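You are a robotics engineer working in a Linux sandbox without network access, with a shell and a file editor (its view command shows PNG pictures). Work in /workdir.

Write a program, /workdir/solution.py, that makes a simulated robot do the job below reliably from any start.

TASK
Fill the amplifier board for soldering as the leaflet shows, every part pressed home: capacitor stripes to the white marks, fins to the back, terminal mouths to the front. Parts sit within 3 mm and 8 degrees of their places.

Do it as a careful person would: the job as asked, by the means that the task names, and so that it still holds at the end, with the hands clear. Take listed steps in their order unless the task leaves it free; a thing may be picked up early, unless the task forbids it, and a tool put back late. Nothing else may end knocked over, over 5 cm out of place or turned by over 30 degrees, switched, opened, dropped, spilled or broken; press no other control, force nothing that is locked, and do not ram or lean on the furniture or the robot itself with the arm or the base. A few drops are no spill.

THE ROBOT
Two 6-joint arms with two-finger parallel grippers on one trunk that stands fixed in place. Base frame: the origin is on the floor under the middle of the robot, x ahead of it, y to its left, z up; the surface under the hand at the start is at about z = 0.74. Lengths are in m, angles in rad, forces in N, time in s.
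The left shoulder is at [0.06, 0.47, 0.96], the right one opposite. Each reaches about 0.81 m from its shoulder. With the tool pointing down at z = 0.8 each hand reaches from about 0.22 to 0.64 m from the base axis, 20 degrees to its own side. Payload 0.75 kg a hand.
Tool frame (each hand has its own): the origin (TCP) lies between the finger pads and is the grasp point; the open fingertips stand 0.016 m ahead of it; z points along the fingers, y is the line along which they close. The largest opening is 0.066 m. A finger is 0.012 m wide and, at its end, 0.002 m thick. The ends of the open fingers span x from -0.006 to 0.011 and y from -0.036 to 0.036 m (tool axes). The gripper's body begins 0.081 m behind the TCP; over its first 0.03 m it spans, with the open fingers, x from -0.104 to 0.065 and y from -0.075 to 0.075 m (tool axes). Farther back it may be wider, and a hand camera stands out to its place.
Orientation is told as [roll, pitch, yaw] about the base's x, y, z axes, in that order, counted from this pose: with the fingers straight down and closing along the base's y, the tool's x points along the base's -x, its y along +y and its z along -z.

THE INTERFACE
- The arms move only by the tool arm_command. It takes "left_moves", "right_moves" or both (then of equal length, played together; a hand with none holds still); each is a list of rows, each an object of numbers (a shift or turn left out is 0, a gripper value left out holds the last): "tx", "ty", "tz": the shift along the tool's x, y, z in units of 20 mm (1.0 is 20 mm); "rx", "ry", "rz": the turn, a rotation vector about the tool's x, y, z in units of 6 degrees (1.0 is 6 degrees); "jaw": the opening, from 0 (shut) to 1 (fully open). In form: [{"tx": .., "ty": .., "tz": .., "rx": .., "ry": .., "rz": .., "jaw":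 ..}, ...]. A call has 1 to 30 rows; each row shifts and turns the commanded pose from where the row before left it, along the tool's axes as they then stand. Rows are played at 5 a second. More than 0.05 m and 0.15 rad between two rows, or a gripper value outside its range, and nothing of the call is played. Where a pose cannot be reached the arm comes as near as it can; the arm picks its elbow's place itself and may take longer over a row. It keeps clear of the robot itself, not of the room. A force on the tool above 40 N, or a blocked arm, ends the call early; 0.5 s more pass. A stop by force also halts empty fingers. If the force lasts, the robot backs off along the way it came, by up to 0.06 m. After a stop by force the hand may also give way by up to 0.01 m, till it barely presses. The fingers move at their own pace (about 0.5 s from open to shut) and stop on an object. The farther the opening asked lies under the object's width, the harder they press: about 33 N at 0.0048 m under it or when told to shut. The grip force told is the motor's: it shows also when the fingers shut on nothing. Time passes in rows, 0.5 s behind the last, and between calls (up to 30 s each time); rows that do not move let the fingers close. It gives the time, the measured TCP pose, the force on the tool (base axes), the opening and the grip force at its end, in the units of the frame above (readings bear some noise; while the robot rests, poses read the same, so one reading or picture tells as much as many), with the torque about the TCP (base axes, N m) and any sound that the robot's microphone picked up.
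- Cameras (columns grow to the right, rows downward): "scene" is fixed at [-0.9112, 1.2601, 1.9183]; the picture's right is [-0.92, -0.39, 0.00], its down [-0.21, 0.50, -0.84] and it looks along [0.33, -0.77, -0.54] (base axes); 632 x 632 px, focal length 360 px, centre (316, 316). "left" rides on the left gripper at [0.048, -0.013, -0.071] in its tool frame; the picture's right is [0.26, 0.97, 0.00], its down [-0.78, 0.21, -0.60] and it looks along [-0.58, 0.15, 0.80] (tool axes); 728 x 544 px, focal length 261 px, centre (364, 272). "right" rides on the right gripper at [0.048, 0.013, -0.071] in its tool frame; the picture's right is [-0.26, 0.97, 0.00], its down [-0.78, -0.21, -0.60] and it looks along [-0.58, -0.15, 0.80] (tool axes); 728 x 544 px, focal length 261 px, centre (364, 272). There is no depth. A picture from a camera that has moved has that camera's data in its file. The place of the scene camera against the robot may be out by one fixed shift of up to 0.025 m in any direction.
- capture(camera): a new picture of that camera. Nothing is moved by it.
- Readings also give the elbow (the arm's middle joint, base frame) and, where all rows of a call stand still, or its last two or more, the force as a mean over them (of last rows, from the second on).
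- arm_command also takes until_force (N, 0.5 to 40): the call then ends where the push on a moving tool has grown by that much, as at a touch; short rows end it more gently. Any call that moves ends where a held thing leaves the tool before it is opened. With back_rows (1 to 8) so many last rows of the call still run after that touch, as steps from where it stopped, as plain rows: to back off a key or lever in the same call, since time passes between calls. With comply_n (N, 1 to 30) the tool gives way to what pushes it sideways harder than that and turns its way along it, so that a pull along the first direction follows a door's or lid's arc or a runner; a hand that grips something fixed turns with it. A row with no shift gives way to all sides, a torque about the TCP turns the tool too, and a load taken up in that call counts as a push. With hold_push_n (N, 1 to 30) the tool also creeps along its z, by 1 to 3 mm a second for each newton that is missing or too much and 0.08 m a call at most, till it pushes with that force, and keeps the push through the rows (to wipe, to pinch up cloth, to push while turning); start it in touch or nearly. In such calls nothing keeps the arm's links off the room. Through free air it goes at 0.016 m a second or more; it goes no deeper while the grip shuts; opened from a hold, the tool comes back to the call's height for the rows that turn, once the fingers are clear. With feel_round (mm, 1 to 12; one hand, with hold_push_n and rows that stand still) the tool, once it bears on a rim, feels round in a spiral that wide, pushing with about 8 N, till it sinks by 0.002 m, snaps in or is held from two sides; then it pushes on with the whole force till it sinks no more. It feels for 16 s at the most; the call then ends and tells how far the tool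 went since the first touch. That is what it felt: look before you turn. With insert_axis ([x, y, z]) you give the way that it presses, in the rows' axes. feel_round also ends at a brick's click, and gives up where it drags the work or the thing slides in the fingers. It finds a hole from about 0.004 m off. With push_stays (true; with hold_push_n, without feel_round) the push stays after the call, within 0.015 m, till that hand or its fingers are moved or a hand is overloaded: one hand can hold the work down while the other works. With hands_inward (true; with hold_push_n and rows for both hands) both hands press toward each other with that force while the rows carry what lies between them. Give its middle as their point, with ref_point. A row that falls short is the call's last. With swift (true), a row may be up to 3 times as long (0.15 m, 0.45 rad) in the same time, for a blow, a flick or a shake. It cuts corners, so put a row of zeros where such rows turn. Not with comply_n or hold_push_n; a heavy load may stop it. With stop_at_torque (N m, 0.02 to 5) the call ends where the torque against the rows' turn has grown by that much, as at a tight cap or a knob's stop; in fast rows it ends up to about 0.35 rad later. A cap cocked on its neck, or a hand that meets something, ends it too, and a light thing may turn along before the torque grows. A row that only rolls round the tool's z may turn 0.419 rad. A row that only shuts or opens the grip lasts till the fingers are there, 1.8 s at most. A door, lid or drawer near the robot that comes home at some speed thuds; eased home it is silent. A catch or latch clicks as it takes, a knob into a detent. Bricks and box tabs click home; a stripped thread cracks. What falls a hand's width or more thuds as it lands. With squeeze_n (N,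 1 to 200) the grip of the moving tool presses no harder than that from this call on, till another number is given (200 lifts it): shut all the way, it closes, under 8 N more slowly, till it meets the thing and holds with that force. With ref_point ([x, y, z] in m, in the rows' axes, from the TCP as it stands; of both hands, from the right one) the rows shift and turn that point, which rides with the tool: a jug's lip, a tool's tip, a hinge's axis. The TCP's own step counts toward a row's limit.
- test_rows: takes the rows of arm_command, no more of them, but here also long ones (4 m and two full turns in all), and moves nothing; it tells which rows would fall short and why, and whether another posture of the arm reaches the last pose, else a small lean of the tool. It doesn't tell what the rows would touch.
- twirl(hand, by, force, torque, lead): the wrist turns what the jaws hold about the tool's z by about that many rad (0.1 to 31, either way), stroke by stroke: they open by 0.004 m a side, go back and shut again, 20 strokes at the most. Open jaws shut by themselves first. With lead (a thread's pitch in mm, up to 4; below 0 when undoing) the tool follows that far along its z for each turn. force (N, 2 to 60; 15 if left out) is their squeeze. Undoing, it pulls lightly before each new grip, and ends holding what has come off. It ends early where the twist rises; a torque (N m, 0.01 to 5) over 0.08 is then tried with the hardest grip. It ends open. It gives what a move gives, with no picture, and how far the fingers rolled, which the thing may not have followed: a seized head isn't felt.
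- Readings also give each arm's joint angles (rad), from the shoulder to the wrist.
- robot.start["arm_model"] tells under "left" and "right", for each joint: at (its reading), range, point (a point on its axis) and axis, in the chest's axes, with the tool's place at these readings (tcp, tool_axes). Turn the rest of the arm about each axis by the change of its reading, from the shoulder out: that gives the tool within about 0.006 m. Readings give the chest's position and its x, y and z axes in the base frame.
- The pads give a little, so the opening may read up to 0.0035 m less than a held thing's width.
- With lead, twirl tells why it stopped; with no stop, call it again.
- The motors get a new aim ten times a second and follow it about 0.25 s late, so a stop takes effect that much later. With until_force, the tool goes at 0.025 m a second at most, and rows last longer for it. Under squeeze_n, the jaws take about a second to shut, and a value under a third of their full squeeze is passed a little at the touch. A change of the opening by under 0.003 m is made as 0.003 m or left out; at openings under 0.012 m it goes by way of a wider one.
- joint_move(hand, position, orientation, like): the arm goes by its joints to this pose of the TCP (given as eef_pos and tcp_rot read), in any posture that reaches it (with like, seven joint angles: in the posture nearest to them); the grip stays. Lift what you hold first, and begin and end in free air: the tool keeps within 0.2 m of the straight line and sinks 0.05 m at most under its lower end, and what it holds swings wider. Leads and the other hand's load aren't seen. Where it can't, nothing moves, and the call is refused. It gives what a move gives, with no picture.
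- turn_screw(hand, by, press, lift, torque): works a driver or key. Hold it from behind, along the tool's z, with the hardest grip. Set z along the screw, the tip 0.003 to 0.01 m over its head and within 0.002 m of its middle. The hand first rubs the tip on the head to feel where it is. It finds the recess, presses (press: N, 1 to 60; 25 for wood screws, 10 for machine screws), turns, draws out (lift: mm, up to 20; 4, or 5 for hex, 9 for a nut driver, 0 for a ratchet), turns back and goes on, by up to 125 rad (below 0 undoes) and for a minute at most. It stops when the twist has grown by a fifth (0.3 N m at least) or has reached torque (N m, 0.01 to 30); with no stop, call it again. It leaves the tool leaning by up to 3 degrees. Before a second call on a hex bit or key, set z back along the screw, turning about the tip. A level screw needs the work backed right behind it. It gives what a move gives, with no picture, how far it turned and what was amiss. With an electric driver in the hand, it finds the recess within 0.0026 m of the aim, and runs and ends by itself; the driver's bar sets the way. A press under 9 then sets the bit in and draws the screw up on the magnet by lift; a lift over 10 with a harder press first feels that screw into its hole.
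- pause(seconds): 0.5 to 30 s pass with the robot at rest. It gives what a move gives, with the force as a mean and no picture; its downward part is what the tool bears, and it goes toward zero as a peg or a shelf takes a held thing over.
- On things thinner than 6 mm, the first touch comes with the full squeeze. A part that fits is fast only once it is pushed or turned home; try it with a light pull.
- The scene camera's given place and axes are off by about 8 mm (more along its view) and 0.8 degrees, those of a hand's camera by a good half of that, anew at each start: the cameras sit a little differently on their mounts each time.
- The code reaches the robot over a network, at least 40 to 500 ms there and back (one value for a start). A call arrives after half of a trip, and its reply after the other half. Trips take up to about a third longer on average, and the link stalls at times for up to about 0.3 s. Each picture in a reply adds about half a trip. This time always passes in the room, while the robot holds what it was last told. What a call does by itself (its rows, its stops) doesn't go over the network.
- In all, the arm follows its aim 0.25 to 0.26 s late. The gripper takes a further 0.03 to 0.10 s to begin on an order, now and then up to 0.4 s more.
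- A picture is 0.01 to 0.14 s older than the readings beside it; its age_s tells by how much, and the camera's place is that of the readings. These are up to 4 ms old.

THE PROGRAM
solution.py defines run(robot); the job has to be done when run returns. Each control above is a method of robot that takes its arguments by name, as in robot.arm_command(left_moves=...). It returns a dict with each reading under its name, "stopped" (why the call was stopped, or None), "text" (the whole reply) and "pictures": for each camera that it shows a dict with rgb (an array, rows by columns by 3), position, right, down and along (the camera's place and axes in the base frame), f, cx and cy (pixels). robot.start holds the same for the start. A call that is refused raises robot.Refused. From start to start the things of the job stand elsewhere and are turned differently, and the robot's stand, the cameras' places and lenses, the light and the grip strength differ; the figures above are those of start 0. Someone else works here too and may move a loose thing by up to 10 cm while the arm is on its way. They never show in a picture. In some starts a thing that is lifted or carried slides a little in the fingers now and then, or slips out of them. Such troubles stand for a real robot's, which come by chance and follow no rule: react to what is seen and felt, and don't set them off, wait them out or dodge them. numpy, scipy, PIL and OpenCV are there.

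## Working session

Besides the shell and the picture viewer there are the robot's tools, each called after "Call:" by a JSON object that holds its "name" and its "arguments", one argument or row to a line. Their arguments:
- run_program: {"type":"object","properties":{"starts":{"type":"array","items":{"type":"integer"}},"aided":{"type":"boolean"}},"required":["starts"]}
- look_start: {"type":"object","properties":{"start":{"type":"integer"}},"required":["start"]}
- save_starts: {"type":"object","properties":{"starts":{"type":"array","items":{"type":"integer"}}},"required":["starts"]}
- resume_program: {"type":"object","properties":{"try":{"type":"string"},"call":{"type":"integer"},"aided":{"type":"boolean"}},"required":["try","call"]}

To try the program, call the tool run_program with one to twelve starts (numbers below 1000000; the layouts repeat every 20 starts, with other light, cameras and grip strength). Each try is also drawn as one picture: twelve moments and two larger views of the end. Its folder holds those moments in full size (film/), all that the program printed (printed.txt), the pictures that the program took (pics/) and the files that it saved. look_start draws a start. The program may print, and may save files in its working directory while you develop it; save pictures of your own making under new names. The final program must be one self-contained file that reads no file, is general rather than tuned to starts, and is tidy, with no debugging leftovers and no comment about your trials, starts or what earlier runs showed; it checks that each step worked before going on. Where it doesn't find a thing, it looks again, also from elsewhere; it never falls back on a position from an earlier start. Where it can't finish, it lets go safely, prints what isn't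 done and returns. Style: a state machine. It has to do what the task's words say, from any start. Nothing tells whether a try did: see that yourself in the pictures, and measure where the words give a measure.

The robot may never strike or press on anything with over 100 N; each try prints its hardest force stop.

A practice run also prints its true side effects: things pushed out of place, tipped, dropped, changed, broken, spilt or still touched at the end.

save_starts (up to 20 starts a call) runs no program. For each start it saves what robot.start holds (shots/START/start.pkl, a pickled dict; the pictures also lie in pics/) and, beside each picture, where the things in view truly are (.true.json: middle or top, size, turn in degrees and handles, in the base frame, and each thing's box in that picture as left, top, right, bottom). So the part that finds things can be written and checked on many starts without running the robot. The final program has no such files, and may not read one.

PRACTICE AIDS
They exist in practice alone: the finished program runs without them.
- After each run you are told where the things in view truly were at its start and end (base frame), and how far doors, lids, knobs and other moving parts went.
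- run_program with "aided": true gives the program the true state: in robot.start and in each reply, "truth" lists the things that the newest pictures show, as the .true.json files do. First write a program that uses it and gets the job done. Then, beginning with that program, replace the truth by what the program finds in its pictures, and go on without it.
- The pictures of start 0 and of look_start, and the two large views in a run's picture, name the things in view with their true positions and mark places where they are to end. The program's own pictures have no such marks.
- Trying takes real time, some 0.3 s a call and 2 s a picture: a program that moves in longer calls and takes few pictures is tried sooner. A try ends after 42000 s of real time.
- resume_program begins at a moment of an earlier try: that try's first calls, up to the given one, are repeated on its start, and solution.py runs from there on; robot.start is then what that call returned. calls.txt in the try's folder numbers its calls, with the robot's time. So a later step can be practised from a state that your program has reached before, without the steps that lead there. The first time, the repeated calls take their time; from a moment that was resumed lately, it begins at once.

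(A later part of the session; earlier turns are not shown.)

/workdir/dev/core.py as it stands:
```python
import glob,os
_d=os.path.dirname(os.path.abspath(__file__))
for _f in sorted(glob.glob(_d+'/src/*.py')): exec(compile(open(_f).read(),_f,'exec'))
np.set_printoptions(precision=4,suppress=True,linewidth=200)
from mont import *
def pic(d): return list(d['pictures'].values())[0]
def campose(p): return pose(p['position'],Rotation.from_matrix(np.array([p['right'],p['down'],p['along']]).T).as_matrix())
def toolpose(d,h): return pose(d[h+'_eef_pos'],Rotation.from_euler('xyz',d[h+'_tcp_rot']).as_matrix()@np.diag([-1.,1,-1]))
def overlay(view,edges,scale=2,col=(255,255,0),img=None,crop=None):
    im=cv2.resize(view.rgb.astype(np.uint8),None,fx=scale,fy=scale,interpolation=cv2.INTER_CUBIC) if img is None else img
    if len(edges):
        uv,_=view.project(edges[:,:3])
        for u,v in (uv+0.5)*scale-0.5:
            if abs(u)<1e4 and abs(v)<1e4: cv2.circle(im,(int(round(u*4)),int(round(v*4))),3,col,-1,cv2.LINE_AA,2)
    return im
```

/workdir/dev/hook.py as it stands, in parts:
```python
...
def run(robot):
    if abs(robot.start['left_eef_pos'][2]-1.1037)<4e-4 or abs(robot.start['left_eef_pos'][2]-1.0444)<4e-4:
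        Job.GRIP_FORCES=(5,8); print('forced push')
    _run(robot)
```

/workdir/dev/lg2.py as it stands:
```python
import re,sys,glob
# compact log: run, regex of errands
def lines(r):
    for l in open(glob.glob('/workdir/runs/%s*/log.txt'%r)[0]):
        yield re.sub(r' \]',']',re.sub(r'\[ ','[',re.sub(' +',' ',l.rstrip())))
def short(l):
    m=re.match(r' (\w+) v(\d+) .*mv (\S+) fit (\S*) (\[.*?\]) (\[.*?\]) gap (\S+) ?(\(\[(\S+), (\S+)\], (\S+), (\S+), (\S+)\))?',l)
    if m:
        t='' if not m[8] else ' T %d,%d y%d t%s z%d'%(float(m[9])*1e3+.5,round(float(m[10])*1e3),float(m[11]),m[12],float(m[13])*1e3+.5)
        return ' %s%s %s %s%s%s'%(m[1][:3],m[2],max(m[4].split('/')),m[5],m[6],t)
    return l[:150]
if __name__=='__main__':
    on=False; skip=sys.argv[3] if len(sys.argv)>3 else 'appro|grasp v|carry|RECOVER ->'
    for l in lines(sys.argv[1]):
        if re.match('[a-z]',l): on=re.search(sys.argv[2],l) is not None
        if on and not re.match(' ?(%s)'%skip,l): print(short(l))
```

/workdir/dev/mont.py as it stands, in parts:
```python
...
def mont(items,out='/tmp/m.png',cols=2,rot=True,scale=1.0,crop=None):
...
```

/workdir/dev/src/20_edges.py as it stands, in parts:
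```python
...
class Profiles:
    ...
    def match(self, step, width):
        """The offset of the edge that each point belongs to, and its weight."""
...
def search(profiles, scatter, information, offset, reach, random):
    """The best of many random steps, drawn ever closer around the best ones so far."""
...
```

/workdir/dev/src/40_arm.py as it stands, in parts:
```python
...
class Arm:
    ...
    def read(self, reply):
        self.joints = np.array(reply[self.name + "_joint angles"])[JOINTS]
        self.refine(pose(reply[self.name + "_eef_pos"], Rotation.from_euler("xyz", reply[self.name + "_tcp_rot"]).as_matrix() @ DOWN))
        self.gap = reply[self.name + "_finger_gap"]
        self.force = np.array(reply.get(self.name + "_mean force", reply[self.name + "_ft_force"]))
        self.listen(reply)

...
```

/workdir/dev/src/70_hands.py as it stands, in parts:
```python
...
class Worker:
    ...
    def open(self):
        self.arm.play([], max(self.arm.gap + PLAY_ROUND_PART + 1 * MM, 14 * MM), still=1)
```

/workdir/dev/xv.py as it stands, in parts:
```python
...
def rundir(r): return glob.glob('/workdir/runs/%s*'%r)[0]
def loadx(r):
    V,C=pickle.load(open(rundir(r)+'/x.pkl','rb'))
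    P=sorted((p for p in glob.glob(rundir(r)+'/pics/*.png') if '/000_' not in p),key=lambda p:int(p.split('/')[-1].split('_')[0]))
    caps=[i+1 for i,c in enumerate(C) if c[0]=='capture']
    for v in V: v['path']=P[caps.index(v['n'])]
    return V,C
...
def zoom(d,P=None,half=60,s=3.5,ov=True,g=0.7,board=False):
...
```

```bash
cd /workdir/dev && cat > st1.py <<'E'
from lg2 import *
import collections
ok=collections.Counter(); bad=collections.Counter()
for r in sys.argv[1:]:
    L=list(lines(r)); head=''; nb=0
    for i,l in enumerate(L):
        if re.match('[a-z]',l): head=l; nb=0
        if l.startswith(' inse '):
            k=head.split(' [')[0]
            if 'S' in l: ok[k]+=1; continue
            bad[k]+=1; nb+=1
            if bad[k]>14 or nb>2: continue
            h=re.match(r'(.*?) (\[.*?\]) \[.*?\] (\w)\w+ (.*) ->',head)
            print(r[9:],h[1][:5],h[2],h[3],h[4],'|',L[i-1].split('] [')[0][6:],'|',l[6:120],'|',short(L[i+1]).split(' ',2)[-1][:70])
print(ok,bad)
E
python3 st1.py 023_start3 023_start7 023_start8 023_start9 023_start13
```

```text
3 recti [0. 110.] l hd -0 ln 21 h 13 | [-1. 0.3 5.8 | 5:0.3,-0.7,5.6(10) 10:0.5,-0.6,5.4(17) 14:0.6,-0.5,5.2(22) 18:0.5,-0.1,4.2(27) 22:0.6,-0.0,3.7(27) | 0.61 [-1.3 0.8 -2.2][-0.4 -2.4 -1.7] T 573,109 y-90 t3 z791
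3 coil [0. -108.] r hd 40 ln 15 h 13 | [-0.9 0.6 5.6 | 5:-0.3,1.0,5.5(13) 10:-0.3,0.9,5.1(17) 14:-2.8,-0.5,-1.6(15) | 0.65 [-0.3 0.4 -4.2][-0.3 -7.1 0.1] T 571,-110 y-89 t11 z785
3 coil [0. -108.] r hd 40 ln 15 h 13 | [-1. -0.3 6.3 | 5:-0.7,0.2,4.3(8) 10:-1.2,-0.2,1.7(11) 14:-2.7,-0.0,-4.1(16) | 0.62 [1. 0.3 -2.2][-0.4 -6.6 0.1] T 571,-110 y-89 t11 z785
3 coil [0. -108.] r hd 40 ln 15 h 13 | [-0.4 -0.8 11.7 | 5:0.3,-0.3,10.4(10) 10:0.3,-0.7,7.5(12) 14:-0.9,-0.5,3.3(16) | 0.73 [-1.1 -0.2 0.2][1.1 -2.3 -0.2] T 573,-109 y-89 t5 z787
3 coil [-43. -47.] l hd -50 ln 36 h 13 | [0.4 -0.2 7.3 | 5:-0.1,0.3,4.7(8) 10:0.2,0.5,3.3(13) 14:-0.5,0.4,1.6(14) | 0.47 [-0.8 1.2 0.][-0.7 -1.6 -0.] T 529,-47 y-90 t3 z785
3 resis [0. -3.] l hd -0 ln 54 h 21 | [-0.8 0.7 8.5 | 5:-0.5,0.5,8.3(11) 10:0.3,0.4,8.0(17) 14:0.3,0.7,7.6(21) 18:0.1,0.6,7.5(24) 22:0.7,0.9,6.9(28) | 0.53 [3. -0.1 -5.2][-1. 8.7 -0.6] T 574,-3 y-97 t20 z790
3 resis [0. -3.] l hd -0 ln 54 h 21 | [0.3 0.8 8.9 | 5:-0.1,0.0,8.9(9) 10:-0.4,0.4,7.3(15) 14:-0.3,0.7,6.9(19) 18:-1.6,1.5,4.0(23) 18:-2.0,1.0,1.8(22) 18:-2.4,0.8,-0.8 | 0.35 [0. 0. 0.][0. 0. 0.] T 576,-3 y-96 t13 z789
3 slim  [0. 62.] l hd 160 ln -24 h 9 | [0.7 -0.7 6.7 | 5:-1.2,0.4,6.4(14) | 0.69 [0.4 0.2 0.3][0.6 4.3 -0.9] T 573,60 y-86 t4 z791
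3 mediu [-43. 18.] r hd 60 ln 30 h 17 | [-0.2 0.4 8.7 | 5:-0.6,-0.7,6.1(6) 10:-0.5,-0.7,5.9(15) 14:-0.7,-1.0,5.5(21) 18:-1.1,-1.0,4.6(24) 22:-1.8,-1.3,3.6(26) 22:-2.3,-1. | 0.49 [-2.1 -0.3 -4.][0.8 -5. -1.4] T 528,15 y-87 t1 z792
7 fuse [-43. 113.2] l hd -90 ln 9 h 5 | [-0.2 -0.5 4.7 | 5:0.3,0.3,4.0(8) 10:0.0,0.1,3.3(15) 14:-0.3,0.2,-1.2(17) | 0.55 [-0.3 0. -0.7][0. -6.5 0.2] T 531,113 y-90 t13 z795
7 fuse [-43. 113.2] l hd 90 ln 9 h 5 | [-0.3 -0.3 4.3 | 5:-0.2,0.2,3.5(10) 10:-0.1,0.3,1.7(14) 14:-0.2,0.3,-0.8(18) | 0.82 [0.1 0.2 0.9][0.3 8.4 0.3] T 531,113 y90 t14 z795
7 fuse [-43. 62.2] l hd 90 ln -21 h 6 | [0.1 -0.4 3.7 | 5:-0.2,-0.2,3.2(9) 10:0.2,-0.3,2.4(16) 14:0.7,-0.1,-1.6(20) | 0.62 [0.2 -0.3 0.2][-0. -2.3 -0.4] T 530,63 y-90 t14 z795
7 relay [43. -112.] r hd 180 ln -30 h 13 | [1. -0.3 10. | 5:0.2,2.4,5.0(8) | 0.83 [0.7 -0.2 -0.5][0.8 -0.1 0.2] T 613,-111 y-90 t5 z791
7 relay [43. -112.] r hd 180 ln -30 h 13 | [-0.1 0.1 5.8 | 5:-0.2,-0.3,5.5(11) 10:-0.1,-0.3,5.4(15) 14:0.1,-0.1,5.1(21) 18:0.6,-0.1,4.6(27) 22:0.6,-0.2,4.3(29) | 0.84 [0.6 -0.3 -0.4][0.4 0.1 0.5] T 612,-109 y-91 t6 z791
7 resis [0. -65.] r hd -0 ln 30 h 21 | [-1. -0. 7.4 | 5:-1.2,0.1,7.3(11) 10:-1.1,0.2,7.1(17) 14:-0.2,0.3,6.9(19) 18:0.9,0.0,6.3(23) | 0.72 [2.2 0. -2.8][-0.2 7. -0.5] T 570,-62 y-89 t11 z791
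7 trans [41. -20.] r hd 41 ln 39 h 13 | [-0.3 -0. 7.8 | 5:-0.2,0.1,6.7(8) 10:0.7,0.3,5.1(14) 14:0.5,0.4,4.0(16) | 0.46 [0.1 0.2 -1.4][1.3 4.5 1.5] T 616,-17 y-92 t4 z787
8 recti [0. 110.] l hd -0 ln 21 h 13 | [-1. -0.1 6.2 | 5:-0.6,-0.1,6.1(8) 10:-0.7,-0.1,5.9(16) 14:-1.3,0.0,5.3(20) 18:-1.3,0.1,5.1(25) 22:-1.1,0.3,4.4(29) | 0.61 [-0. 0.1 -1.8][-1.1 5.5 -0.5] T 571,110 y-89 t4 z792
8 mediu [43. 23.] r hd 50 ln 51 h 21 | [-1. -0.2 7.7 | 5:-0.2,0.5,7.4(9) 10:-0.0,0.4,7.3(15) 14:0.1,0.4,7.1(20) 18:0.0,0.5,7.0(23) 22:-0.4,0.3,6.4(31) | 0.55 [-1. -0.1 0.9][-0. -3. -0.3] T 616,23 y-93 t5 z791
8 trans [41. -20.] r hd 41 ln 42 h 17 | [-0.1 -0.4 8.4 | 5:-0.3,-0.3,6.3(7) 10:0.0,-0.2,5.8(15) 14:0.4,-0.1,5.1(18) | 0.42 [0.2 0.6 -0.8][0.4 2.2 2.] T 617,-21 y-93 t1 z790
8 trans [41. -20.] r hd 41 ln 42 h 17 | [0.1 -0.1 7.9 | 5:-0.0,-0.1,7.5(10) 10:0.3,0.3,6.5(15) 14:0.3,0.1,5.4(19) | 0.41 [-0.4 0.3 -0.5][0.6 5. 2.] T 617,-20 y-93 t2 z790
9 fuse [-43. 113.2] l hd -90 ln 6 h 5 | [-0.3 0.5 3.7 | 5:-0.4,-0.2,3.1(8) 10:-0.3,0.2,1.5(14) 14:0.1,0.1,-1.7(17) | 0.63 [-0.3 0.1 1.7][0. 8.3 -0.1] T 531,113 y-90 t13 z795
9 fuse [-43. 113.2] l hd -90 ln 6 h 5 | [0.6 0.3 5.4 | 5:-0.0,0.5,4.2(9) 10:-0.1,0.7,3.0(13) 14:-0.3,0.7,0.3(16) 18:-0.3,0.5,-1.2(22) | 0.49 [-0.1 0.1 0.3][0.2 -7.2 0.4] T 531,113 y-90 t13 z795
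9 fuse [-43. 62.2] l hd -90 ln 21 h 6 | [0.2 -0.3 4.2 | 5:1.1,0.4,2.7(10) | 0.55 [-0.5 -0.1 0.3][0.1 -2.5 0.2] T 531,62 y-90 t12 z798
9 fuse [-43. 62.2] l hd -90 ln 21 h 6 | [0.1 -0.2 3.6 | 5:0.2,0.2,3.1(9) 10:-0.1,0.4,0.2(13) 14:-0.1,0.4,-0.8(18) | 0.52 [0.7 0.1 1.3][0.4 7.9 0.8] T 531,64 y-90 t13 z795
9 relay [43. -112.] r hd 180 ln -30 h 13 | [0.9 0. 10.1 | 5:-1.3,0.2,10.1(9) | 0.87 [0.2 0.1 -0.3][-0.8 -0.2 -0.2] T 616,-111 y-91 t2 z792
9 coil [0. -108.] r hd 30 ln 18 h 13 | [0.4 0.3 6.8 | 5:0.1,0.1,4.6(9) 10:0.2,-0.1,3.4(13) 14:-0.2,-0.1,2.0(15) | 0.45 [-1.2 -0.8 0.][-0.6 1. 0.] T 567,-108 y-91 t3 z785
9 coil [-43. -47.] l hd -50 ln 33 h 13 | [0.6 0.7 5.7 | 5:0.1,2.0,4.3(9) 10:0.3,2.2,4.0(16) 14:-0.0,1.7,3.4(21) | 0.60 [-0.7 -0. -2.3][0. -0.8 0.2] T 527,-42 y-90 t1 z792
9 slim  [0. 62.] l hd 160 ln -21 h 9 | [0.5 0.9 6.6 | 5:-0.8,-0.6,5.9(11) 10:-0.6,-0.5,5.5(15) 14:0.1,-0.6,5.3(20) 18:0.2,-0.5,4.6(24) 22:0.3,-0.4,3.5(26) | 0.66 [-0.5 0.2 -4.][-3.2 -8.8 4.9] T 569,64 y-99 t10 z791
9 trans [41. -20.] r hd 41 ln 45 h 17 | [-0.2 0.2 8.3 | 5:-0.7,0.2,6.1(10) 10:-1.1,0.3,5.4(13) 14:-1.2,0.2,4.6(17) | 0.43 [-0.1 0. 0.9][-1. 3.3 0.1] T 615,-20 y-92 t1 z788
13 fuse [-43. 113.2] l hd -90 ln 6 h 5 | [0.1 0.5 5.1 | 5:-0.2,0.2,4.4(6) 10:-0.3,0.7,2.6(14) 14:-0.3,0.6,1.5(17) 18:-0.5,0.4,-4.4(17) | 0.52 [-0.8 0.1 -0.1][0.2 -0.2 0.1] T 531,114 y-90 t9 z798
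13 coil [0. -108.] r hd -140 ln -15 h 9 | [0.4 -0.2 5.7 | 5:-0.5,0.2,4.6(9) 10:0.2,-0.4,-0.4(11) 14:1.8,-0.2,-5.4(15) | 0.60 [0.2 -0.2 1.][-0.3 -1.4 -0.] T 573,-108 y-90 t2 z787
13 coil [-43. -47.] l hd -50 ln 36 h 13 | [-0.3 0.4 7.4 | 5:-0.1,-0.3,5.7(7) 10:0.1,-0.3,4.4(13) 14:-0.1,0.0,1.8(15) | 0.40 [-1. 1.4 0.2][0.9 -1.4 -0.] T 529,-46 y-90 t3 z785
13 slim  [-43. -15.] r hd 60 ln 24 h 13 | [0.5 -0.4 6.7 | 5:-0.0,-0.3,6.4(9) 10:-0.1,0.1,6.0(13) 14:-0.7,0.3,5.0(16) 18:-3.0,0.8,-0.1(21) 18:-3.4,0.7,-1.2(23) | 0.62 [0. -0.2 -0.3][1.3 -6. 0.2] T 527,-17 y-89 t11 z786
13 trans [41. -20.] r hd 41 ln 42 h 17 | [-0. 0.8 8.5 | 5:0.1,0.5,6.9(5) 10:0.4,0.4,5.9(12) 14:0.5,0.2,4.0(17) | 0.41 [0. -0. 0.4][-0.5 5.6 -0.] T 621,-20 y-91 t5 z787
Counter({'resistor': 19, 'terminal block': 10, 'medium capacitor': 10, 'big capacitor': 10, 'fuse': 9, 'slim capacitor': 9, 'transistor': 7, 'rectifier': 5, 'coil': 5, 'relay': 4}) Counter({'coil': 8, 'fuse': 8, 'transistor': 5, 'resistor': 4, 'relay': 4, 'slim capacitor': 3, 'rectifier': 2, 'medium capacitor': 2})
```

```bash
cd /workdir/dev && grep -l feel_round *.py old/*/* 2>/dev/null | head; for s in 7 9 13; do python3 lg2.py 023_start$s '^fuse' | grep -A1 '^ inse' | grep '^ ins[0-9]' | cut -c1-70; done; cat > t15.py <<'E'
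from xv import *
L=eval(sys.argv[1]); kw=eval('dict(%s)'%(sys.argv[2] if len(sys.argv)>2 else '')); cols=kw.pop('cols',3); ims=[]
for r,i in L:
    V,_=loadx(r); d=V[i]; P=None
    if kw.get('P')=='held': 
        k2=dict(kw); k2['P']=[F[:3,3]+[0,0,.005] for n,F,h in d['parts'] if h][0]
    else: k2=kw
    ims.append(('%s %d %s'%(r[4:],i,d['tag']),zoom(d,**k2)))
mont(ims,cols=cols,rot=False)
E
```

```text
x3.py
 ins30 0.55 [-0.3 0. -0.7][0. -6.5 0.2] T 531,113 y-90 t13 z795
 ins39 0.82 [0.1 0.2 0.9][0.3 8.4 0.3] T 531,113 y90 t14 z795
 ins46 0.62 [0.2 -0.3 0.2][-0. -2.3 -0.4] T 530,63 y-90 t14 z795
 ins30 0.63 [-0.3 0.1 1.7][0. 8.3 -0.1] T 531,113 y-90 t13 z795
 ins32 0.49 [-0.1 0.1 0.3][0.2 -7.2 0.4] T 531,113 y-90 t13 z795
 ins46 0.55 [-0.5 -0.1 0.3][0.1 -2.5 0.2] T 531,62 y-90 t12 z798
 ins48 0.52 [0.7 0.1 1.3][0.4 7.9 0.8] T 531,64 y-90 t13 z795
 ins30 0.52 [-0.8 0.1 -0.1][0.2 -0.2 0.1] T 531,114 y-90 t9 z798
```

```bash
cd /workdir/dev && sed -n 1,200p x3.py | grep -n -i "feel_round" | cut -c1-220; python3 t15.py "[('023_start7',30),('023_start7',39),('023_start9',30),('023_start9',32),('023_start9',48),('023_start5',33)]" "half=85,s=2.8,ov=False"
```

```text
16:            r=a.play([],still=2,hold_push_n=n,feel_round=fr); show('felt',r); a.aim=a.joints+np.clip(a.aim-a.joints,*a.lead)
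```

View /tmp/m.png

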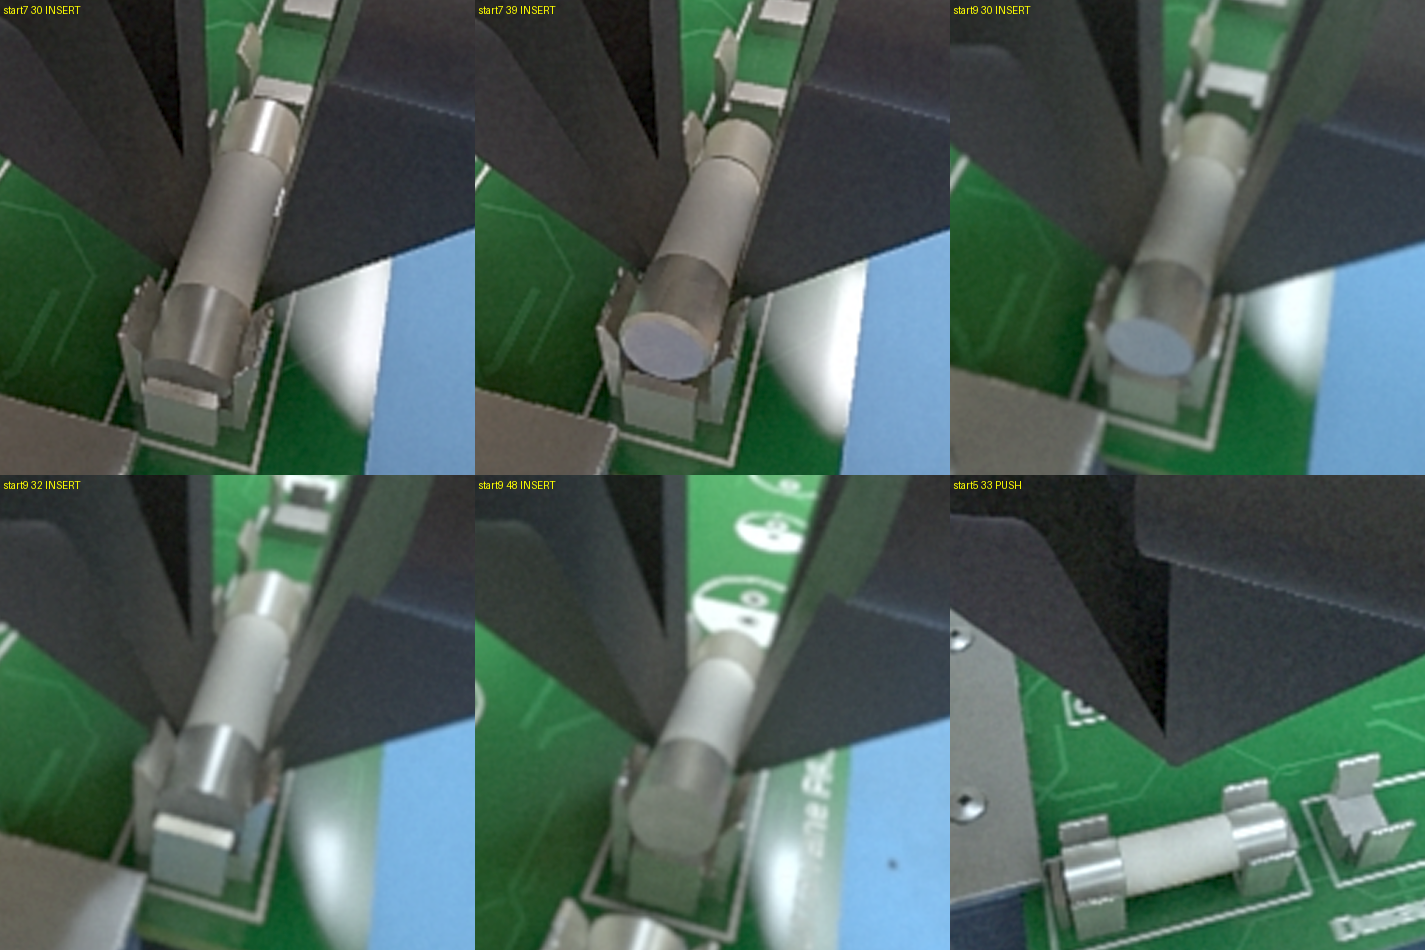

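```bash
cd /workdir/dev && for r in 022_start3 022_start6 022_start9 022_start10 023_start3 023_start7 023_start8 023_start9 023_start13; do python3 lg2.py $r '^trans.*board' | grep '^tr\|^ inse\|^ push' | sed -E 's/^transistor (\[[^]]*\]) \[[^]]*\] (.*) -> .*/\n\1 \2/' | tr '\n' ' ' | sed 's/  \[/\n[/g' | cut -c1-230 | sed "s/^/${r:2:1}-${r:9} /"; echo; done | grep inse; echo; python3 lg2.py 023_start8 '^trans' 'carry|RECOVER ->' | head -16
```

```text
2-3  [41. -20.] right hd 41 ln 36 h 13  inse 5:0.0,-0.1,5.0(5) 10:0.1,-0.4,4.3(14) 14:0.1,-0.7,2.1(16) 18:-0.7,-0.7,-2.2(18)S
2-3 [41. -64.] right hd -0 ln 36 h 13  inse 5:0.4,0.1,5.7(6) 10:0.4,-0.0,1.2(8)S 
2-6  [41. -20.] right hd 41 ln 39 h 13  inse 5:-0.4,0.4,5.9(9) 10:-0.3,0.0,3.3(15) 14:-0.3,0.1,0.1(16)S
2-6 [41. -64.] right hd -0 ln 39 h 13  inse 5:0.0,-0.1,5.3(10) 10:0.2,-0.2,3.4(16) 14:0.1,-0.2,2.7(18) 18:-0.4,-0.3,-0.4(22)S 
2-9  [41. -20.] right hd 41 ln 42 h 17  inse 5:-0.3,0.8,5.0(5) 10:-0.6,0.2,0.5(14)S 
2-10  [41. -20.] right hd 41 ln 39 h 13  inse 5:1.2,-0.1,5.0(7) 10:1.0,-0.2,4.0(15) 14:0.9,-0.2,2.1(17) 18:0.0,-0.4,-1.4(20)S
3-3 [41. -20.] right hd 41 ln 39 h 21  inse 5:0.1,-0.0,3.5(9) 10:-0.7,-0.2,-1.1(14)S
3-3 [41. -64.] right hd -0 ln 45 h 17  inse 5:-0.6,0.1,4.1(8) 10:-0.4,-0.1,1.9(14) 14:-0.2,-0.3,-0.9(17)S 
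3-7  [41. -20.] right hd 41 ln 39 h 13  inse 5:-0.2,0.1,6.7(8) 10:0.7,0.3,5.1(14) 14:0.5,0.4,4.0(16)
3-7 [41. -20.] right hd 41 ln 42 h 17  inse 5:0.3,-0.2,5.7(5) 10:0.2,-0.1,4.1(11) 14:-0.5,-0.1,-0.0(18)S
3-7 [41. -64.] right hd -0 ln 42 h 13  inse 5:0.7,0.3,2.9(11) 10:0.7,0.5,-0.0(16)S 
3-8  [41. -20.] right hd 41 ln 42 h 17  inse 5:-0.3,-0.3,6.3(7) 10:0.0,-0.2,5.8(15) 14:0.4,-0.1,5.1(18)  inse 5:-0.0,-0.1,7.5(10) 10:0.3,0.3,6.5(15) 14:0.3,0.1,5.4(19)
3-8 [41. -20.] right hd 41 ln 42 h 17  inse 5:0.8,-0.4,5.7(8) 10:0.6,-0.3,4.1(13) 14:-0.3,-0.4,0.2(15)S 
3-9  [41. -20.] right hd 41 ln 45 h 17  inse 5:-0.7,0.2,6.1(10) 10:-1.1,0.3,5.4(13) 14:-1.2,0.2,4.6(17)  push 5:-3.6,4.0,-11.5(4)  push 5:-2.0,1.9,-4.1(5)  push 5:-0.5,3.7,3.8(9) 10:-6.5,14.8,-9.5(10)  push 5:-3.5,1.5,-8.5(2)  push 5:
3-9 [41. -64.] right hd -0 ln 42 h 13  inse 5:0.4,-0.4,3.3(10) 10:0.5,-0.8,-0.4(14)S 
3-13  [41. -20.] right hd 41 ln 42 h 17  inse 5:0.1,0.5,6.9(5) 10:0.4,0.4,5.9(12) 14:0.5,0.2,4.0(17)  push 5:1.1,-0.5,4.6(8) 10:-1.4,2.4,-5.8(12)  push 5:0.8,-0.6,3.7(8) 10:2.3,-4.8,3.2(13) 10:2.3,-10.7,1.9(13) 10:-8.3,-19.9,-25.6(0)  
3-13 [41. -64.] right hd -0 ln 42 h 13  inse 5:0.7,-0.2,5.5(8) 10:0.7,-0.3,4.3(13) 14:0.8,-0.4,2.8(17) 18:0.7,-0.3,0.3(17)S 

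transistor [41. -20.] [75.7 280.] left hd -0 ln 12 h 13 -> [-156.2 40.] call 778 t 2113
 app131 0.52 [-0.2 -0. 0.][-0.1 0.6 -0.3] T 645,280 y-90 t0 z758
 gra132 0.50 [0. 0. -0.1][-0.3 1.5 -0.3] T 644,280 y-90 t0 z797
 set134 0.51 [-0.1 0. 0.2][-0. -0.8 0.1] T 414,41 y-90 t1 z766
 land [0.8 0.4 6.2] [-0.1 -0.1 0.] calls 5
 set_ 3:-1.5,3.1,-0.7(2)
 rel135 0.22 [0. 0. 0.][0. 0. 0.] T 387,45 y-87 t90 z740
 rel136 0.19 [0. 0. 0.][0. 0. 0.] T 387,45 y-87 t90 z740
 rel137 0.13 [0. 0. 0.][0. 0. 0.] T 387,45 y-87 t90 z740
 rel138 0.17 [0. 0. 0.][0. 0. 0.] T 387,45 y-87 t90 z740
 TROUBLE RELEASE the transistor isn't seen where it was left call 813
transistor [41. -20.] [75.8 -209.9] right hd 41 ln 42 h 17 -> board call 816 t 2174
 app139 0.48 [-0.1 0.1 0.3][0.1 1.1 -0.9] T 646,-210 y-90 t0 z758
 gra140 0.43 [0.1 -0.1 -1.1][0.4 3. 0.7] T 646,-211 y-89 t1 z803
 ins142 0.41 [-0. -0. 0.1][0.4 -0.1 0.1] T 621,-22 y-90 t2 z805
 land [-0.1 -0.4 8.4] [-0. -0.1 -0.1] calls 7
```

```bash
cd /workdir/dev && python3 lg2.py 023_start7 '^relay' 'carry|RECOVER ->' | head -34; echo; python3 lg2.py 023_start8 '^relay' 'carry|RECOVER ->' | head -14
```

```text
relay [43. -112.] [75.7 -280.] right hd -0 ln -9 h 9 -> [0. -305.] call 277 t 843
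 app59 0.44 [-0.6 0.3 0.2][0.2 -0.5 -0.5] T 640,-280 y90 t0 z758
 gra60 0.82 [0.4 -0.1 -0.4][-0. -2. -0.] T 638,-281 y89 t1 z792
 set62 0.66 [-0.5 0.1 1.3][-0.2 1.3 -0.3] T 563,-306 y-90 t2 z773
 land [-0.6 0.3 3.9] [-0.2 -0.1 0.] calls 2
 set_ 3:-0.1,0.1,-0.1(6)
 rel63 0.68 [0.1 0.1 0.][0.3 0.3 0.] T 565,-305 y-90 t0 z758
relay [43. -112.] [0.1 -304.9] right hd -0 ln 30 h 17 -> board call 299 t 902
 app64 0.78 [0.7 -0.1 -0.3][-0.5 -2. -0.3] T 565,-305 y-90 t0 z758
 TROUBLE GRASP the fingers don't get down to the relay call 312
relay [43. -112.] [0.9 -305.] right hd 180 ln -30 h 13 -> board call 315 t 922
 app65 0.67 [0.5 0.1 -0.2][0.1 0.4 0.2] T 565,-305 y-90 t0 z758
 gra66 0.89 [-1.8 -0.1 1.7][0.5 -0.4 -0.1] T 566,-305 y-90 t1 z800
 ins68 0.74 [0.1 -0. -0.2][0.2 0.1 -0.] T 619,-113 y-90 t1 z808
 land [1. -0.3 10.] [-0. -0.5 -0.3] calls 9
 inse 5:0.2,2.4,5.0(8)
 ins69 0.83 [0.7 -0.2 -0.5][0.8 -0.1 0.2] T 613,-111 y-90 t5 z791
 ins70 0.85 [-0. -0.1 0.][0.4 -0. 0.2] T 614,-110 y-90 t5 z804
 land [-0.1 0.1 5.8] [0.2 -0.1 -0.1] calls 5
 inse 5:-0.2,-0.3,5.5(11) 10:-0.1,-0.3,5.4(15) 14:0.1,-0.1,5.1(21) 18:0.6,-0.1,4.6(27) 22:0.6,-0.2,4.3(29)
 ins71 0.84 [0.6 -0.3 -0.4][0.4 0.1 0.5] T 612,-109 y-91 t6 z791
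 ins72 0.85 [0.1 -0.2 -0.][0.4 0.1 0.1] T 612,-108 y-90 t7 z804
 land [-0.5 0.4 6.] [0.1 -0.1 0.1] calls 8
 inse 5:0.3,-0.6,5.7(10) 10:0.3,-0.5,5.3(15) 14:0.6,-0.4,5.2(21) 18:0.6,-0.1,4.7(24) 22:0.4,-0.3,3.7(29)
 ins73 0.79 [0.4 -0.3 -0.2][0.4 -0.7 0.5] T 611,-110 y-91 t10 z791
 rel74 0.57 [-0.8 0.9 -0.1][-0. -0.4 0.8] T 675,-108 y-80 t90 z752
 pus75 0.41 [-0.7 -0.9 -4.][0.3 -1.8 0.8] T 675,-108 y-80 t90 z752
 push 5:-6.5,-1.9,-12.5(1)
 pus76 0.38 [4.8 -0.7 0.6][-1.3 -0.1 -1.1] T 675,-108 y-80 t90 z752
 TROUBLE PUSH the relay stands beside its place call 386
relay [43. -112.] [46.4 -112.9] right hd -0 ln 30 h 17 -> board call 389 t 1141
 app77 0.29 [0. 0. 0.][0. 0. 0.] T 675,-108 y-80 t90 z752
 app78 0.43 [-4.9 2.7 -2.1][0.2 1.2 0.8] T 675,-108 y-80 t90 z752
relay [43. -112.] [41.5 -110.2] right hd -0 ln 30 h 17 -> board call 393 t 1148

relay [43. -112.] [75.7 -279.9] right hd -0 ln -9 h 9 -> [-75. -230.] call 206 t 542
 app52 0.43 [-0.7 0. -0.1][-0.2 0.2 0.1] T 640,-280 y90 t0 z758
 gra53 0.79 [1.9 -0.2 -1.4][0.2 0. 0.4] T 639,-279 y90 t1 z793
 set55 0.69 [2. 0.2 0.1][-0.4 5.7 0.] T 495,-230 y-90 t6 z780
 land [-0.2 1.8 7.2] [0.5 -0.4 -0.1] calls 3
 set_ 3:-0.2,1.8,6.9(10) 5:-0.1,1.9,6.9(12) 7:-0.1,1.8,6.8(13)
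 set56 0.66 [1.1 -0.2 -0.2][0.6 2.8 0.6] T 492,-231 y-89 t11 z775
 land [-0.4 1. 7.6] [0.5 -0.3 -0.1] calls 2
 set_ 3:-0.2,0.9,7.3(7) 5:-0.2,1.0,7.0(12) 7:-0.0,1.1,6.9(15)
 set57 0.70 [0.9 -0.3 -0.2][0.7 2.7 0.] T 492,-231 y-89 t14 z774
 land [0.5 -0. 7.9] [-0. -0.3 0.1] calls 2
 set_ 3:0.0,-0.2,6.5(9) 5:0.1,-0.1,6.4(12) 7:0.1,-0.1,6.2(13)
 set58 0.72 [-0.2 0.1 0.][-0.1 -0.3 -0.2] T 493,-230 y-89 t17 z775
 land [0.8 1. 6.8] [0. -0.3 0.] calls 5
```

```bash
cd /workdir/dev && python3 t15.py "[('023_start8',53),('023_start8',55),('023_start8',58),('023_start7',68),('023_start7',69),('023_start7',73)]" "half=100,s=2.4,P='held'"
```

```text
(no output)
```

View /tmp/m.png

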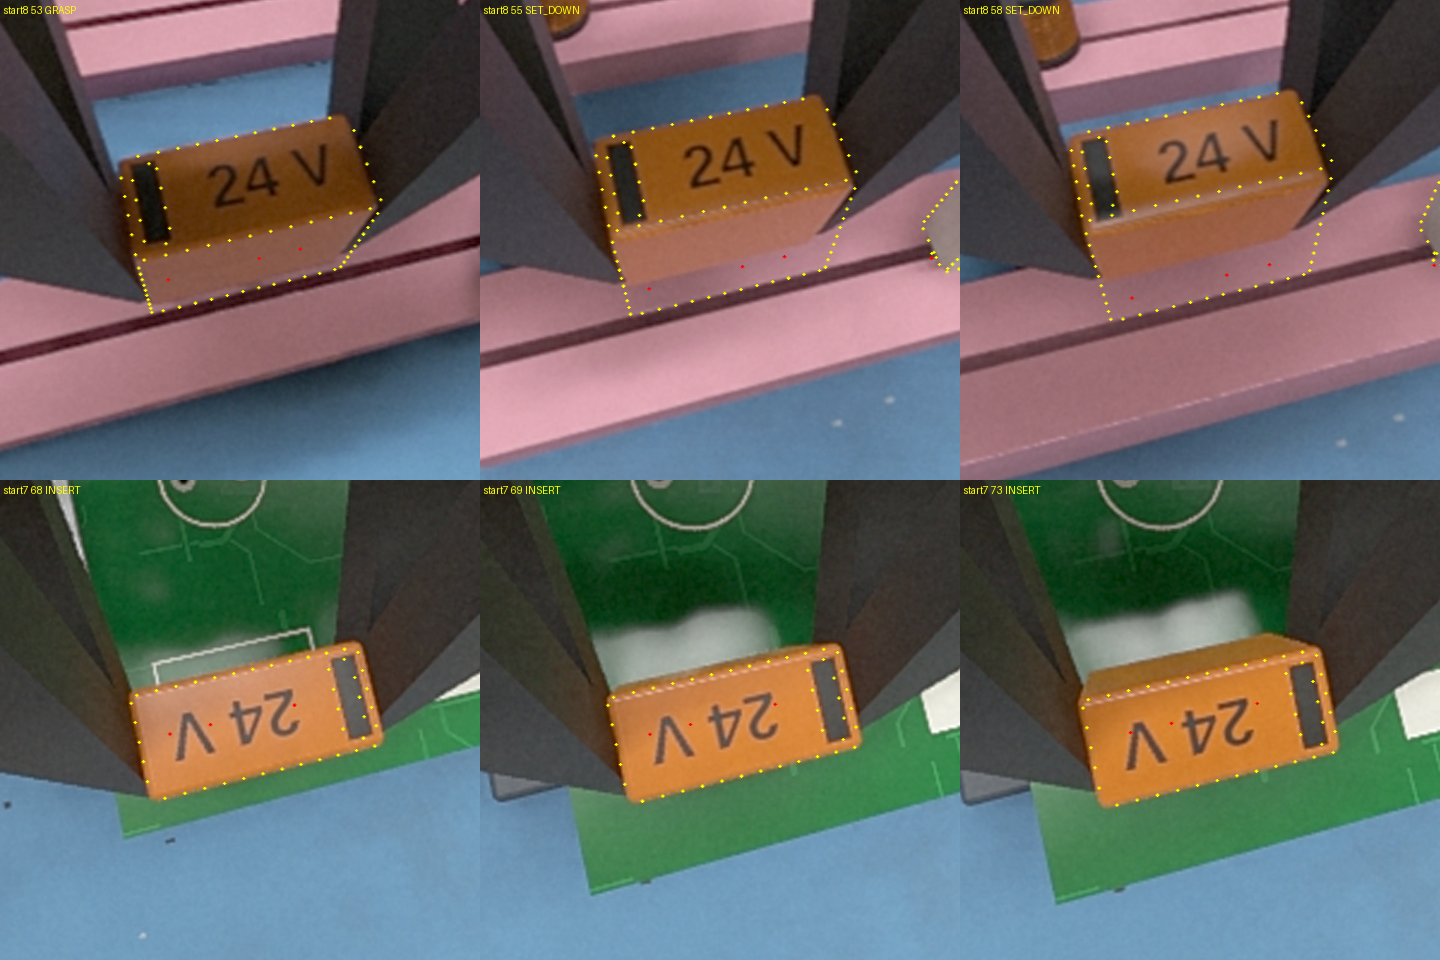

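```bash
cd /workdir/dev && python3 lg2.py 023_start11 '^coil|^resi' 'RECOVER ->' | head -48 | cut -c1-140
```

```text
coil [0. -108.] [0.2 -209.8] right hd 30 ln 18 h 13 -> board call 374 t 1028
 app74 0.57 [-0. -0.2 -0.2][-0.2 -0.4 -0.1] T 565,-210 y-90 t0 z758
 gra75 0.85 [-1.3 -0. 0.3][0.8 -6.4 -0.2] T 564,-209 y-91 t0 z802
 car76 0.77 [0. 0.1 -0.1][-0. -0.2 -0.] T 574,-105 y-91 t7 z827
 ins77 0.64 [0. -0. -0.2][-0.1 -0. 0.] T 573,-105 y-90 t7 z806
 land [0.7 0.6 7.3] [0.1 -0.1 0.] calls 4
 inse 5:0.8,0.2,4.4(9) 10:0.8,0.2,0.8(12) 14:0.2,0.1,-0.7(20)S
 rel78 0.47 [-1.3 0.2 -0.][0.4 1.3 -0.] T 573,-107 y-90 t2 z785
coil [-43. -47.] [0.2 349.9] left hd -50 ln 36 h 13 -> board call 400 t 1113
 app79 0.65 [0.2 -0.4 -0.1][-0.6 0.1 -0.] T 565,350 y-90 t0 z758
 gra80 0.73 [-0.6 -0.1 0.2][0.1 0.1 0.9] T 563,351 y-90 t0 z800
 car81 0.68 [0. 0.1 -0.1][-0.1 0.3 -0.2] T 528,-47 y-90 t1 z824
 ins82 0.74 [0.1 0.1 -0.1][-0.2 0.2 0.3] T 534,-44 y-89 t1 z806
 land [0.7 0.1 7.1] [-0.3 -0.5 0.] calls 10
 inse 5:0.2,0.7,5.3(8) 10:-0.1,0.3,3.9(13) 14:0.2,0.1,2.0(17)
 ins83 0.54 [-0.2 -0.2 -0.8][0. -2.2 -0.4] T 530,-46 y-90 t2 z788
 rel84 0.48 [-0.3 0.2 0.][0.4 0.1 0.1] T 530,-46 y-90 t2 z788
 pus85 0.49 [0.6 -0.1 1.][2.5 -3.5 0.2] T 530,-46 y-90 t2 z788
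 push 5:0.6,-0.2,2.7(11) 10:0.3,-0.7,2.4(17) 15:-1.5,-4.5,-0.2(23) 15:-1.9,-4.1,-0.4(21) 15:-1.9,-4.0,-0.4(20) 15:-1.8,-4.1,-0.5(20) 19:-1.7
 pus86 0.47 [-1.3 -4. -0.3][2.4 2.6 0.2] T 530,-48 y-90 t8 z785
 TROUBLE PUSH the coil stands beside its place call 459
coil [-43. -47.] [-44. -50.5] right hd 60 ln 18 h 13 -> board call 462 t 1293
 app87 0.44 [0.1 -0.5 0.1][-0.2 -0.3 -0.] T 530,-48 y-90 t8 z785
 gra88 0.58 [-1.4 0.5 0.6][1.2 -10.2 1.] T 524,-52 y-89 t11 z786
 TROUBLE GRASP the coil is held so that the hand has no room at its seat call 473
 ! 476 ['stopped in row 5 (right hand): the force on the tool passed its limit at 40 N (the readings are from after the stop); the commanded
 TROUBLE CARRY the arm was stopped on its way call 476
 v95 0.54/0.07 mv 0.9 [0.5 -0.7 -0.3]
 v102 0.68/0.07 mv 0.4 [-0.3 0.2 -0.2]
resistor [0. -3.] [-74.8 210.1] left hd -0 ln 54 h 13 -> board call 566 t 1599
 app131 0.58 [0.1 0.1 0.][-0.2 -0.4 -2.7] T 490,210 y-90 t0 z757
 gra132 0.59 [-0.4 -0.3 -1.5][-0.8 2.3 -0.7] T 490,205 y-91 t1 z802
 car133 0.67 [-0.4 0.3 1.3][-1.6 -2.1 -0.1] T 569,-3 y-89 t1 z815
 ins134 0.66 [0.8 -0.1 -0.6][0.1 0.6 -0.5] T 571,-4 y-90 t2 z798
 land [0.9 0.1 9.1] [0.3 -0.2 -0.1] calls 14
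 inse 5:1.1,-0.7,8.9(8)
 ins135 0.66 [-1.9 0.2 1.7][0.5 -2.7 0.] T 574,-3 y-92 t0 z792
 ins136 0.70 [-0.2 0.2 0.2][0.3 0.1 0.3] T 571,-3 y-91 t4 z799
 land [-0. -1. 9.6] [-0.2 -0.5 -0.1] calls 14
 inse 5:0.3,-1.2,9.5(10) 10:0.5,-1.4,9.1(17)
 ins137 0.63 [0.2 -0.1 -0.2][1.3 1.5 0.5] T 572,-6 y-91 t4 z792
 ins138 0.64 [0. -0. 0.][0.4 0.5 0.5] T 571,-4 y-90 t3 z804
 land [0.3 -0.5 9.2] [-0.1 -0.3 0.1] calls 7
 inse 5:0.6,-1.0,9.1(11) 10:0.7,-1.1,8.9(18)
 ins139 0.62 [0.1 -0. -0.4][0.8 1.1 0.2] T 571,-4 y-90 t3 z792
 TROUBLE INSERT the resistor doesn't go in call 634
 car140 0.51 [0.3 -0.2 -0.3][0.6 1.1 0.3] T 485,207 y-90 t3 z801
 set141 0.56 [-0.1 -0.1 0.1][0.6 0.2 1.] T 486,207 y-89 t1 z775Traceback (most recent call last):
  File "/workdir/dev/lg2.py", line 16, in <module>
    if on and not re.match(' ?(%s)'%skip,l): print(short(l))
                                             ~~~~~^^^^^^^^^^
BrokenPipeError: [Errno 32] Broken pipe
```

```bash
cd /workdir/dev && cat > t16.py <<'E'
from xv import *
from lg2 import lines
import re
for r in sys.argv[2:]:
    L=list(lines(r)); C=None
    for i,l in enumerate(L):
        if re.match('[a-z]',l): head=l
        if re.search(sys.argv[1],l):
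            if C is None: V,C=pickle.load(open(rundir(r)+'/x.pkl','rb'))
            n=int(l.split()[-1]); h='left' if ' left ' in head else 'right'
            k=n-1
            while C[k][0]!='capture': k-=1
            p0=np.array(C[k-1][2][h+'_eef_pos'])
            print(r[9:],head.split(' ->')[0]); print('    ',' '.join('%s%d(%d)'%(((np.array(C[j][2][h+'_eef_pos'])-p0)*1e3).round().astype(int),len(C[j][1][h+'_moves']),C[j][2][h+'_ft_force'][2]) for j in range(k+1,n)).replace('  ',' ').replace('[ ','['))
E
python3 t16.py "get down" 023_start3 023_start4 023_start5 023_start7 023_start9; for s in 3 7 8 9; do python3 lg2.py 023_start$s . xxx | grep -B3 "no room" | grep -v "^ land\|^--\|^ inse" | cut -c1-120; done
```

```text
3 medium capacitor [43. 23.] [75.1 -349.6] right hd 40 ln 51 h 25
     [1 0 -9]1(1) [1  1 -14]1(2) [6 1 -2]1(-1) [3 2 -8]1(0) [4  2 -14]1(1) [7 3 -2]1(-2) [5  2 -34]5(1) [7  4 -28]1(-2) [7  4 -33]1(1) [10  4 -28]1(-2) [7  4 -33]1(0) [9  4 -28]1(-2) [7  4 -35]1(0)
3 transistor [41. -64.] [0.5 -202.9] right hd -0 ln 42 h 13
     [0 0 -4]1(0) [2 -2 -4]1(1) [4 -1 -4]1(1) [7 1 8]1(-2) [5 -1 -2]1(0) [7 1 -4]1(1) [6  2 -22]3(1) [5  0 -38]3(0) [5  0 -39]1(1) [5  0 -41]1(2) [10 -1 -27]1(-1) [5  2 -36]1(0) [6  1 -39]1(1) [6 -1 -41]1(2)
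4 fuse [-43. 62.2] [-105.8 -45.2] right hd 90 ln 27 h 6
     [1  3 -15]1(1) [3  2 -15]1(0) [4  4 -16]1(0) [6  5 -34]4(3) [5  4 -34]1(3) [5  4 -34]1(5) [5  4 -34]1(5) [5  4 -34]1(7) [5  4 -34]1(8) [5  4 -34]1(10)
5 big capacitor [43. 66.] [75.3 349.8] left hd 170 ln 6 h 13
     [-1 -2 -3]1(1) [-1 -2 -1]1(0) [0 -3 -1]1(0) [-1 -4 -4]1(0) [-2 -3 -5]1(0) [-2 -3 -7]1(0) [-4 -3 -34]3(0) [-3 -5 -53]3(4) [2 -7 -47]1(-1) [0 -5 -52]1(3) [3 -5 -48]1(-2) [4 -5 -45]1(-1) [2 -4 -47]1(1) [-1 -4 -52]1(3)
7 relay [43. -112.] [0.1 -304.9] right hd -0 ln 30 h 17
     [1 -2 -12]1(1) [0 -2 -13]1(0) [1 -4 -13]1(0) [0 -6 -35]5(1) [-2 -7 -42]2(1) [-1 -6 -44]1(1) [2 -4 -35]1(-2) [0 -6 -41]1(0) [0 -6 -41]1(0) [0 -6 -43]1(2) [3 -5 -36]1(0)
7 resistor [0. -65.] [0.2 -350.] right hd -0 ln 30 h 17
     [-1  4 -16]1(1) [-1  1 -19]1(1) [-2  0 -21]1(0) [-1 -1 -20]1(0) [-1 -1 -20]1(0) [0 -2 -19]1(1) [2  0 -37]4(1) [2  0 -42]2(1) [3 -1 -44]1(1) [9  0 -34]1(-1) [4 -1 -41]1(1) [2 -2 -43]1(0) [5 -2 -44]1(2) [7 -1 -35]1(-2)
9 relay [43. -112.] [-74.6 -204.6] right hd -0 ln 36 h 17
     [1  2 -11]1(0) [2  6 -33]5(1) [1  5 -39]2(2) [0  4 -41]1(1) [1  2 -42]1(1) [2  2 -42]1(1) [1  4 -37]1(-1) [-1  4 -42]1(0) [3  3 -36]1(-2)
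9 resistor [0. 28.] [-74.9 210.1] left hd -0 ln 39 h 13
     [-2 -1 -13]1(1) [-4  1 -36]4(0) [-4  3 -47]2(2) [-4  2 -48]1(1) [-4  2 -48]1(1) [-4 -1 -49]1(0) [0 -2 -40]1(0) [-1 -1 -45]1(1) [-2  1 -42]1(-2)
 ins85 0.65 [-0.3 0.4 -4.2][-0.3 -7.1 0.1] T 571,-110 y-89 t11 z785
 ins86 0.64 [1.9 0.6 1.2][-0.5 -1.2 0.5] T 572,-109 y-90 t3 z787
 TROUBLE INSERT the coil is held so that the hand has no room at its seat call 473
 app223 0.51 [-0.4 -0. 0.3][-0. 1.3 -0.2] T 411,42 y-90 t0 z745
 gra224 0.48 [0.1 -0.1 0.6][0.1 1.7 1.] T 410,42 y-90 t0 z787
 car225 0.44 [-3.1 -0.4 2.9][35.3 0.2 35.2] T 630,-20 y-140 t3 z817
 TROUBLE CARRY the transistor is held so that the hand has no room at its seat call 1278
 ins30 0.55 [-0.3 0. -0.7][0. -6.5 0.2] T 531,113 y-90 t13 z795
 ins31 0.47 [-1. -0.2 0.8][-0.8 -15.3 -0.1] T 531,114 y-90 t21 z803
 TROUBLE INSERT the fuse is held so that the hand has no room at its seat call 89
 ins151 0.46 [0.1 0.2 -1.4][1.3 4.5 1.5] T 616,-17 y-92 t4 z787
 ins152 0.48 [0.2 -0.2 -0.3][1.6 0.1 0.2] T 617,-16 y-90 t2 z806
 TROUBLE INSERT the transistor is held so that the hand has no room at its seat call 1022
 ins145 0.41 [-0.4 0.3 -0.5][0.6 5. 2.] T 617,-20 y-93 t2 z790
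 ins146 0.43 [-0.2 -0.2 0.8][0.4 -0.7 -0.1] T 620,-23 y-92 t4 z807
 TROUBLE INSERT the transistor is held so that the hand has no room at its seat call 870
 ins32 0.49 [-0.1 0.1 0.3][0.2 -7.2 0.4] T 531,113 y-90 t13 z795
 ins33 0.51 [-0.3 -0. 0.2][-0.1 -1.9 -0.3] T 531,116 y-90 t11 z807
 TROUBLE INSERT the fuse is held so that the hand has no room at its seat call 117
transistor [41. -64.] [75.9 -209.9] right hd -0 ln 42 h 13 -> board call 991 t 2974
 app161 0.57 [-0.7 -0. 0.6][-0.2 2. 0.9] T 645,-210 y-90 t0 z758
 gra162 0.52 [0.3 -0.4 0.3][0.5 6.9 0.2] T 646,-209 y-89 t0 z800
 TROUBLE GRASP the transistor is held so that the hand has no room at its seat call 1003
```

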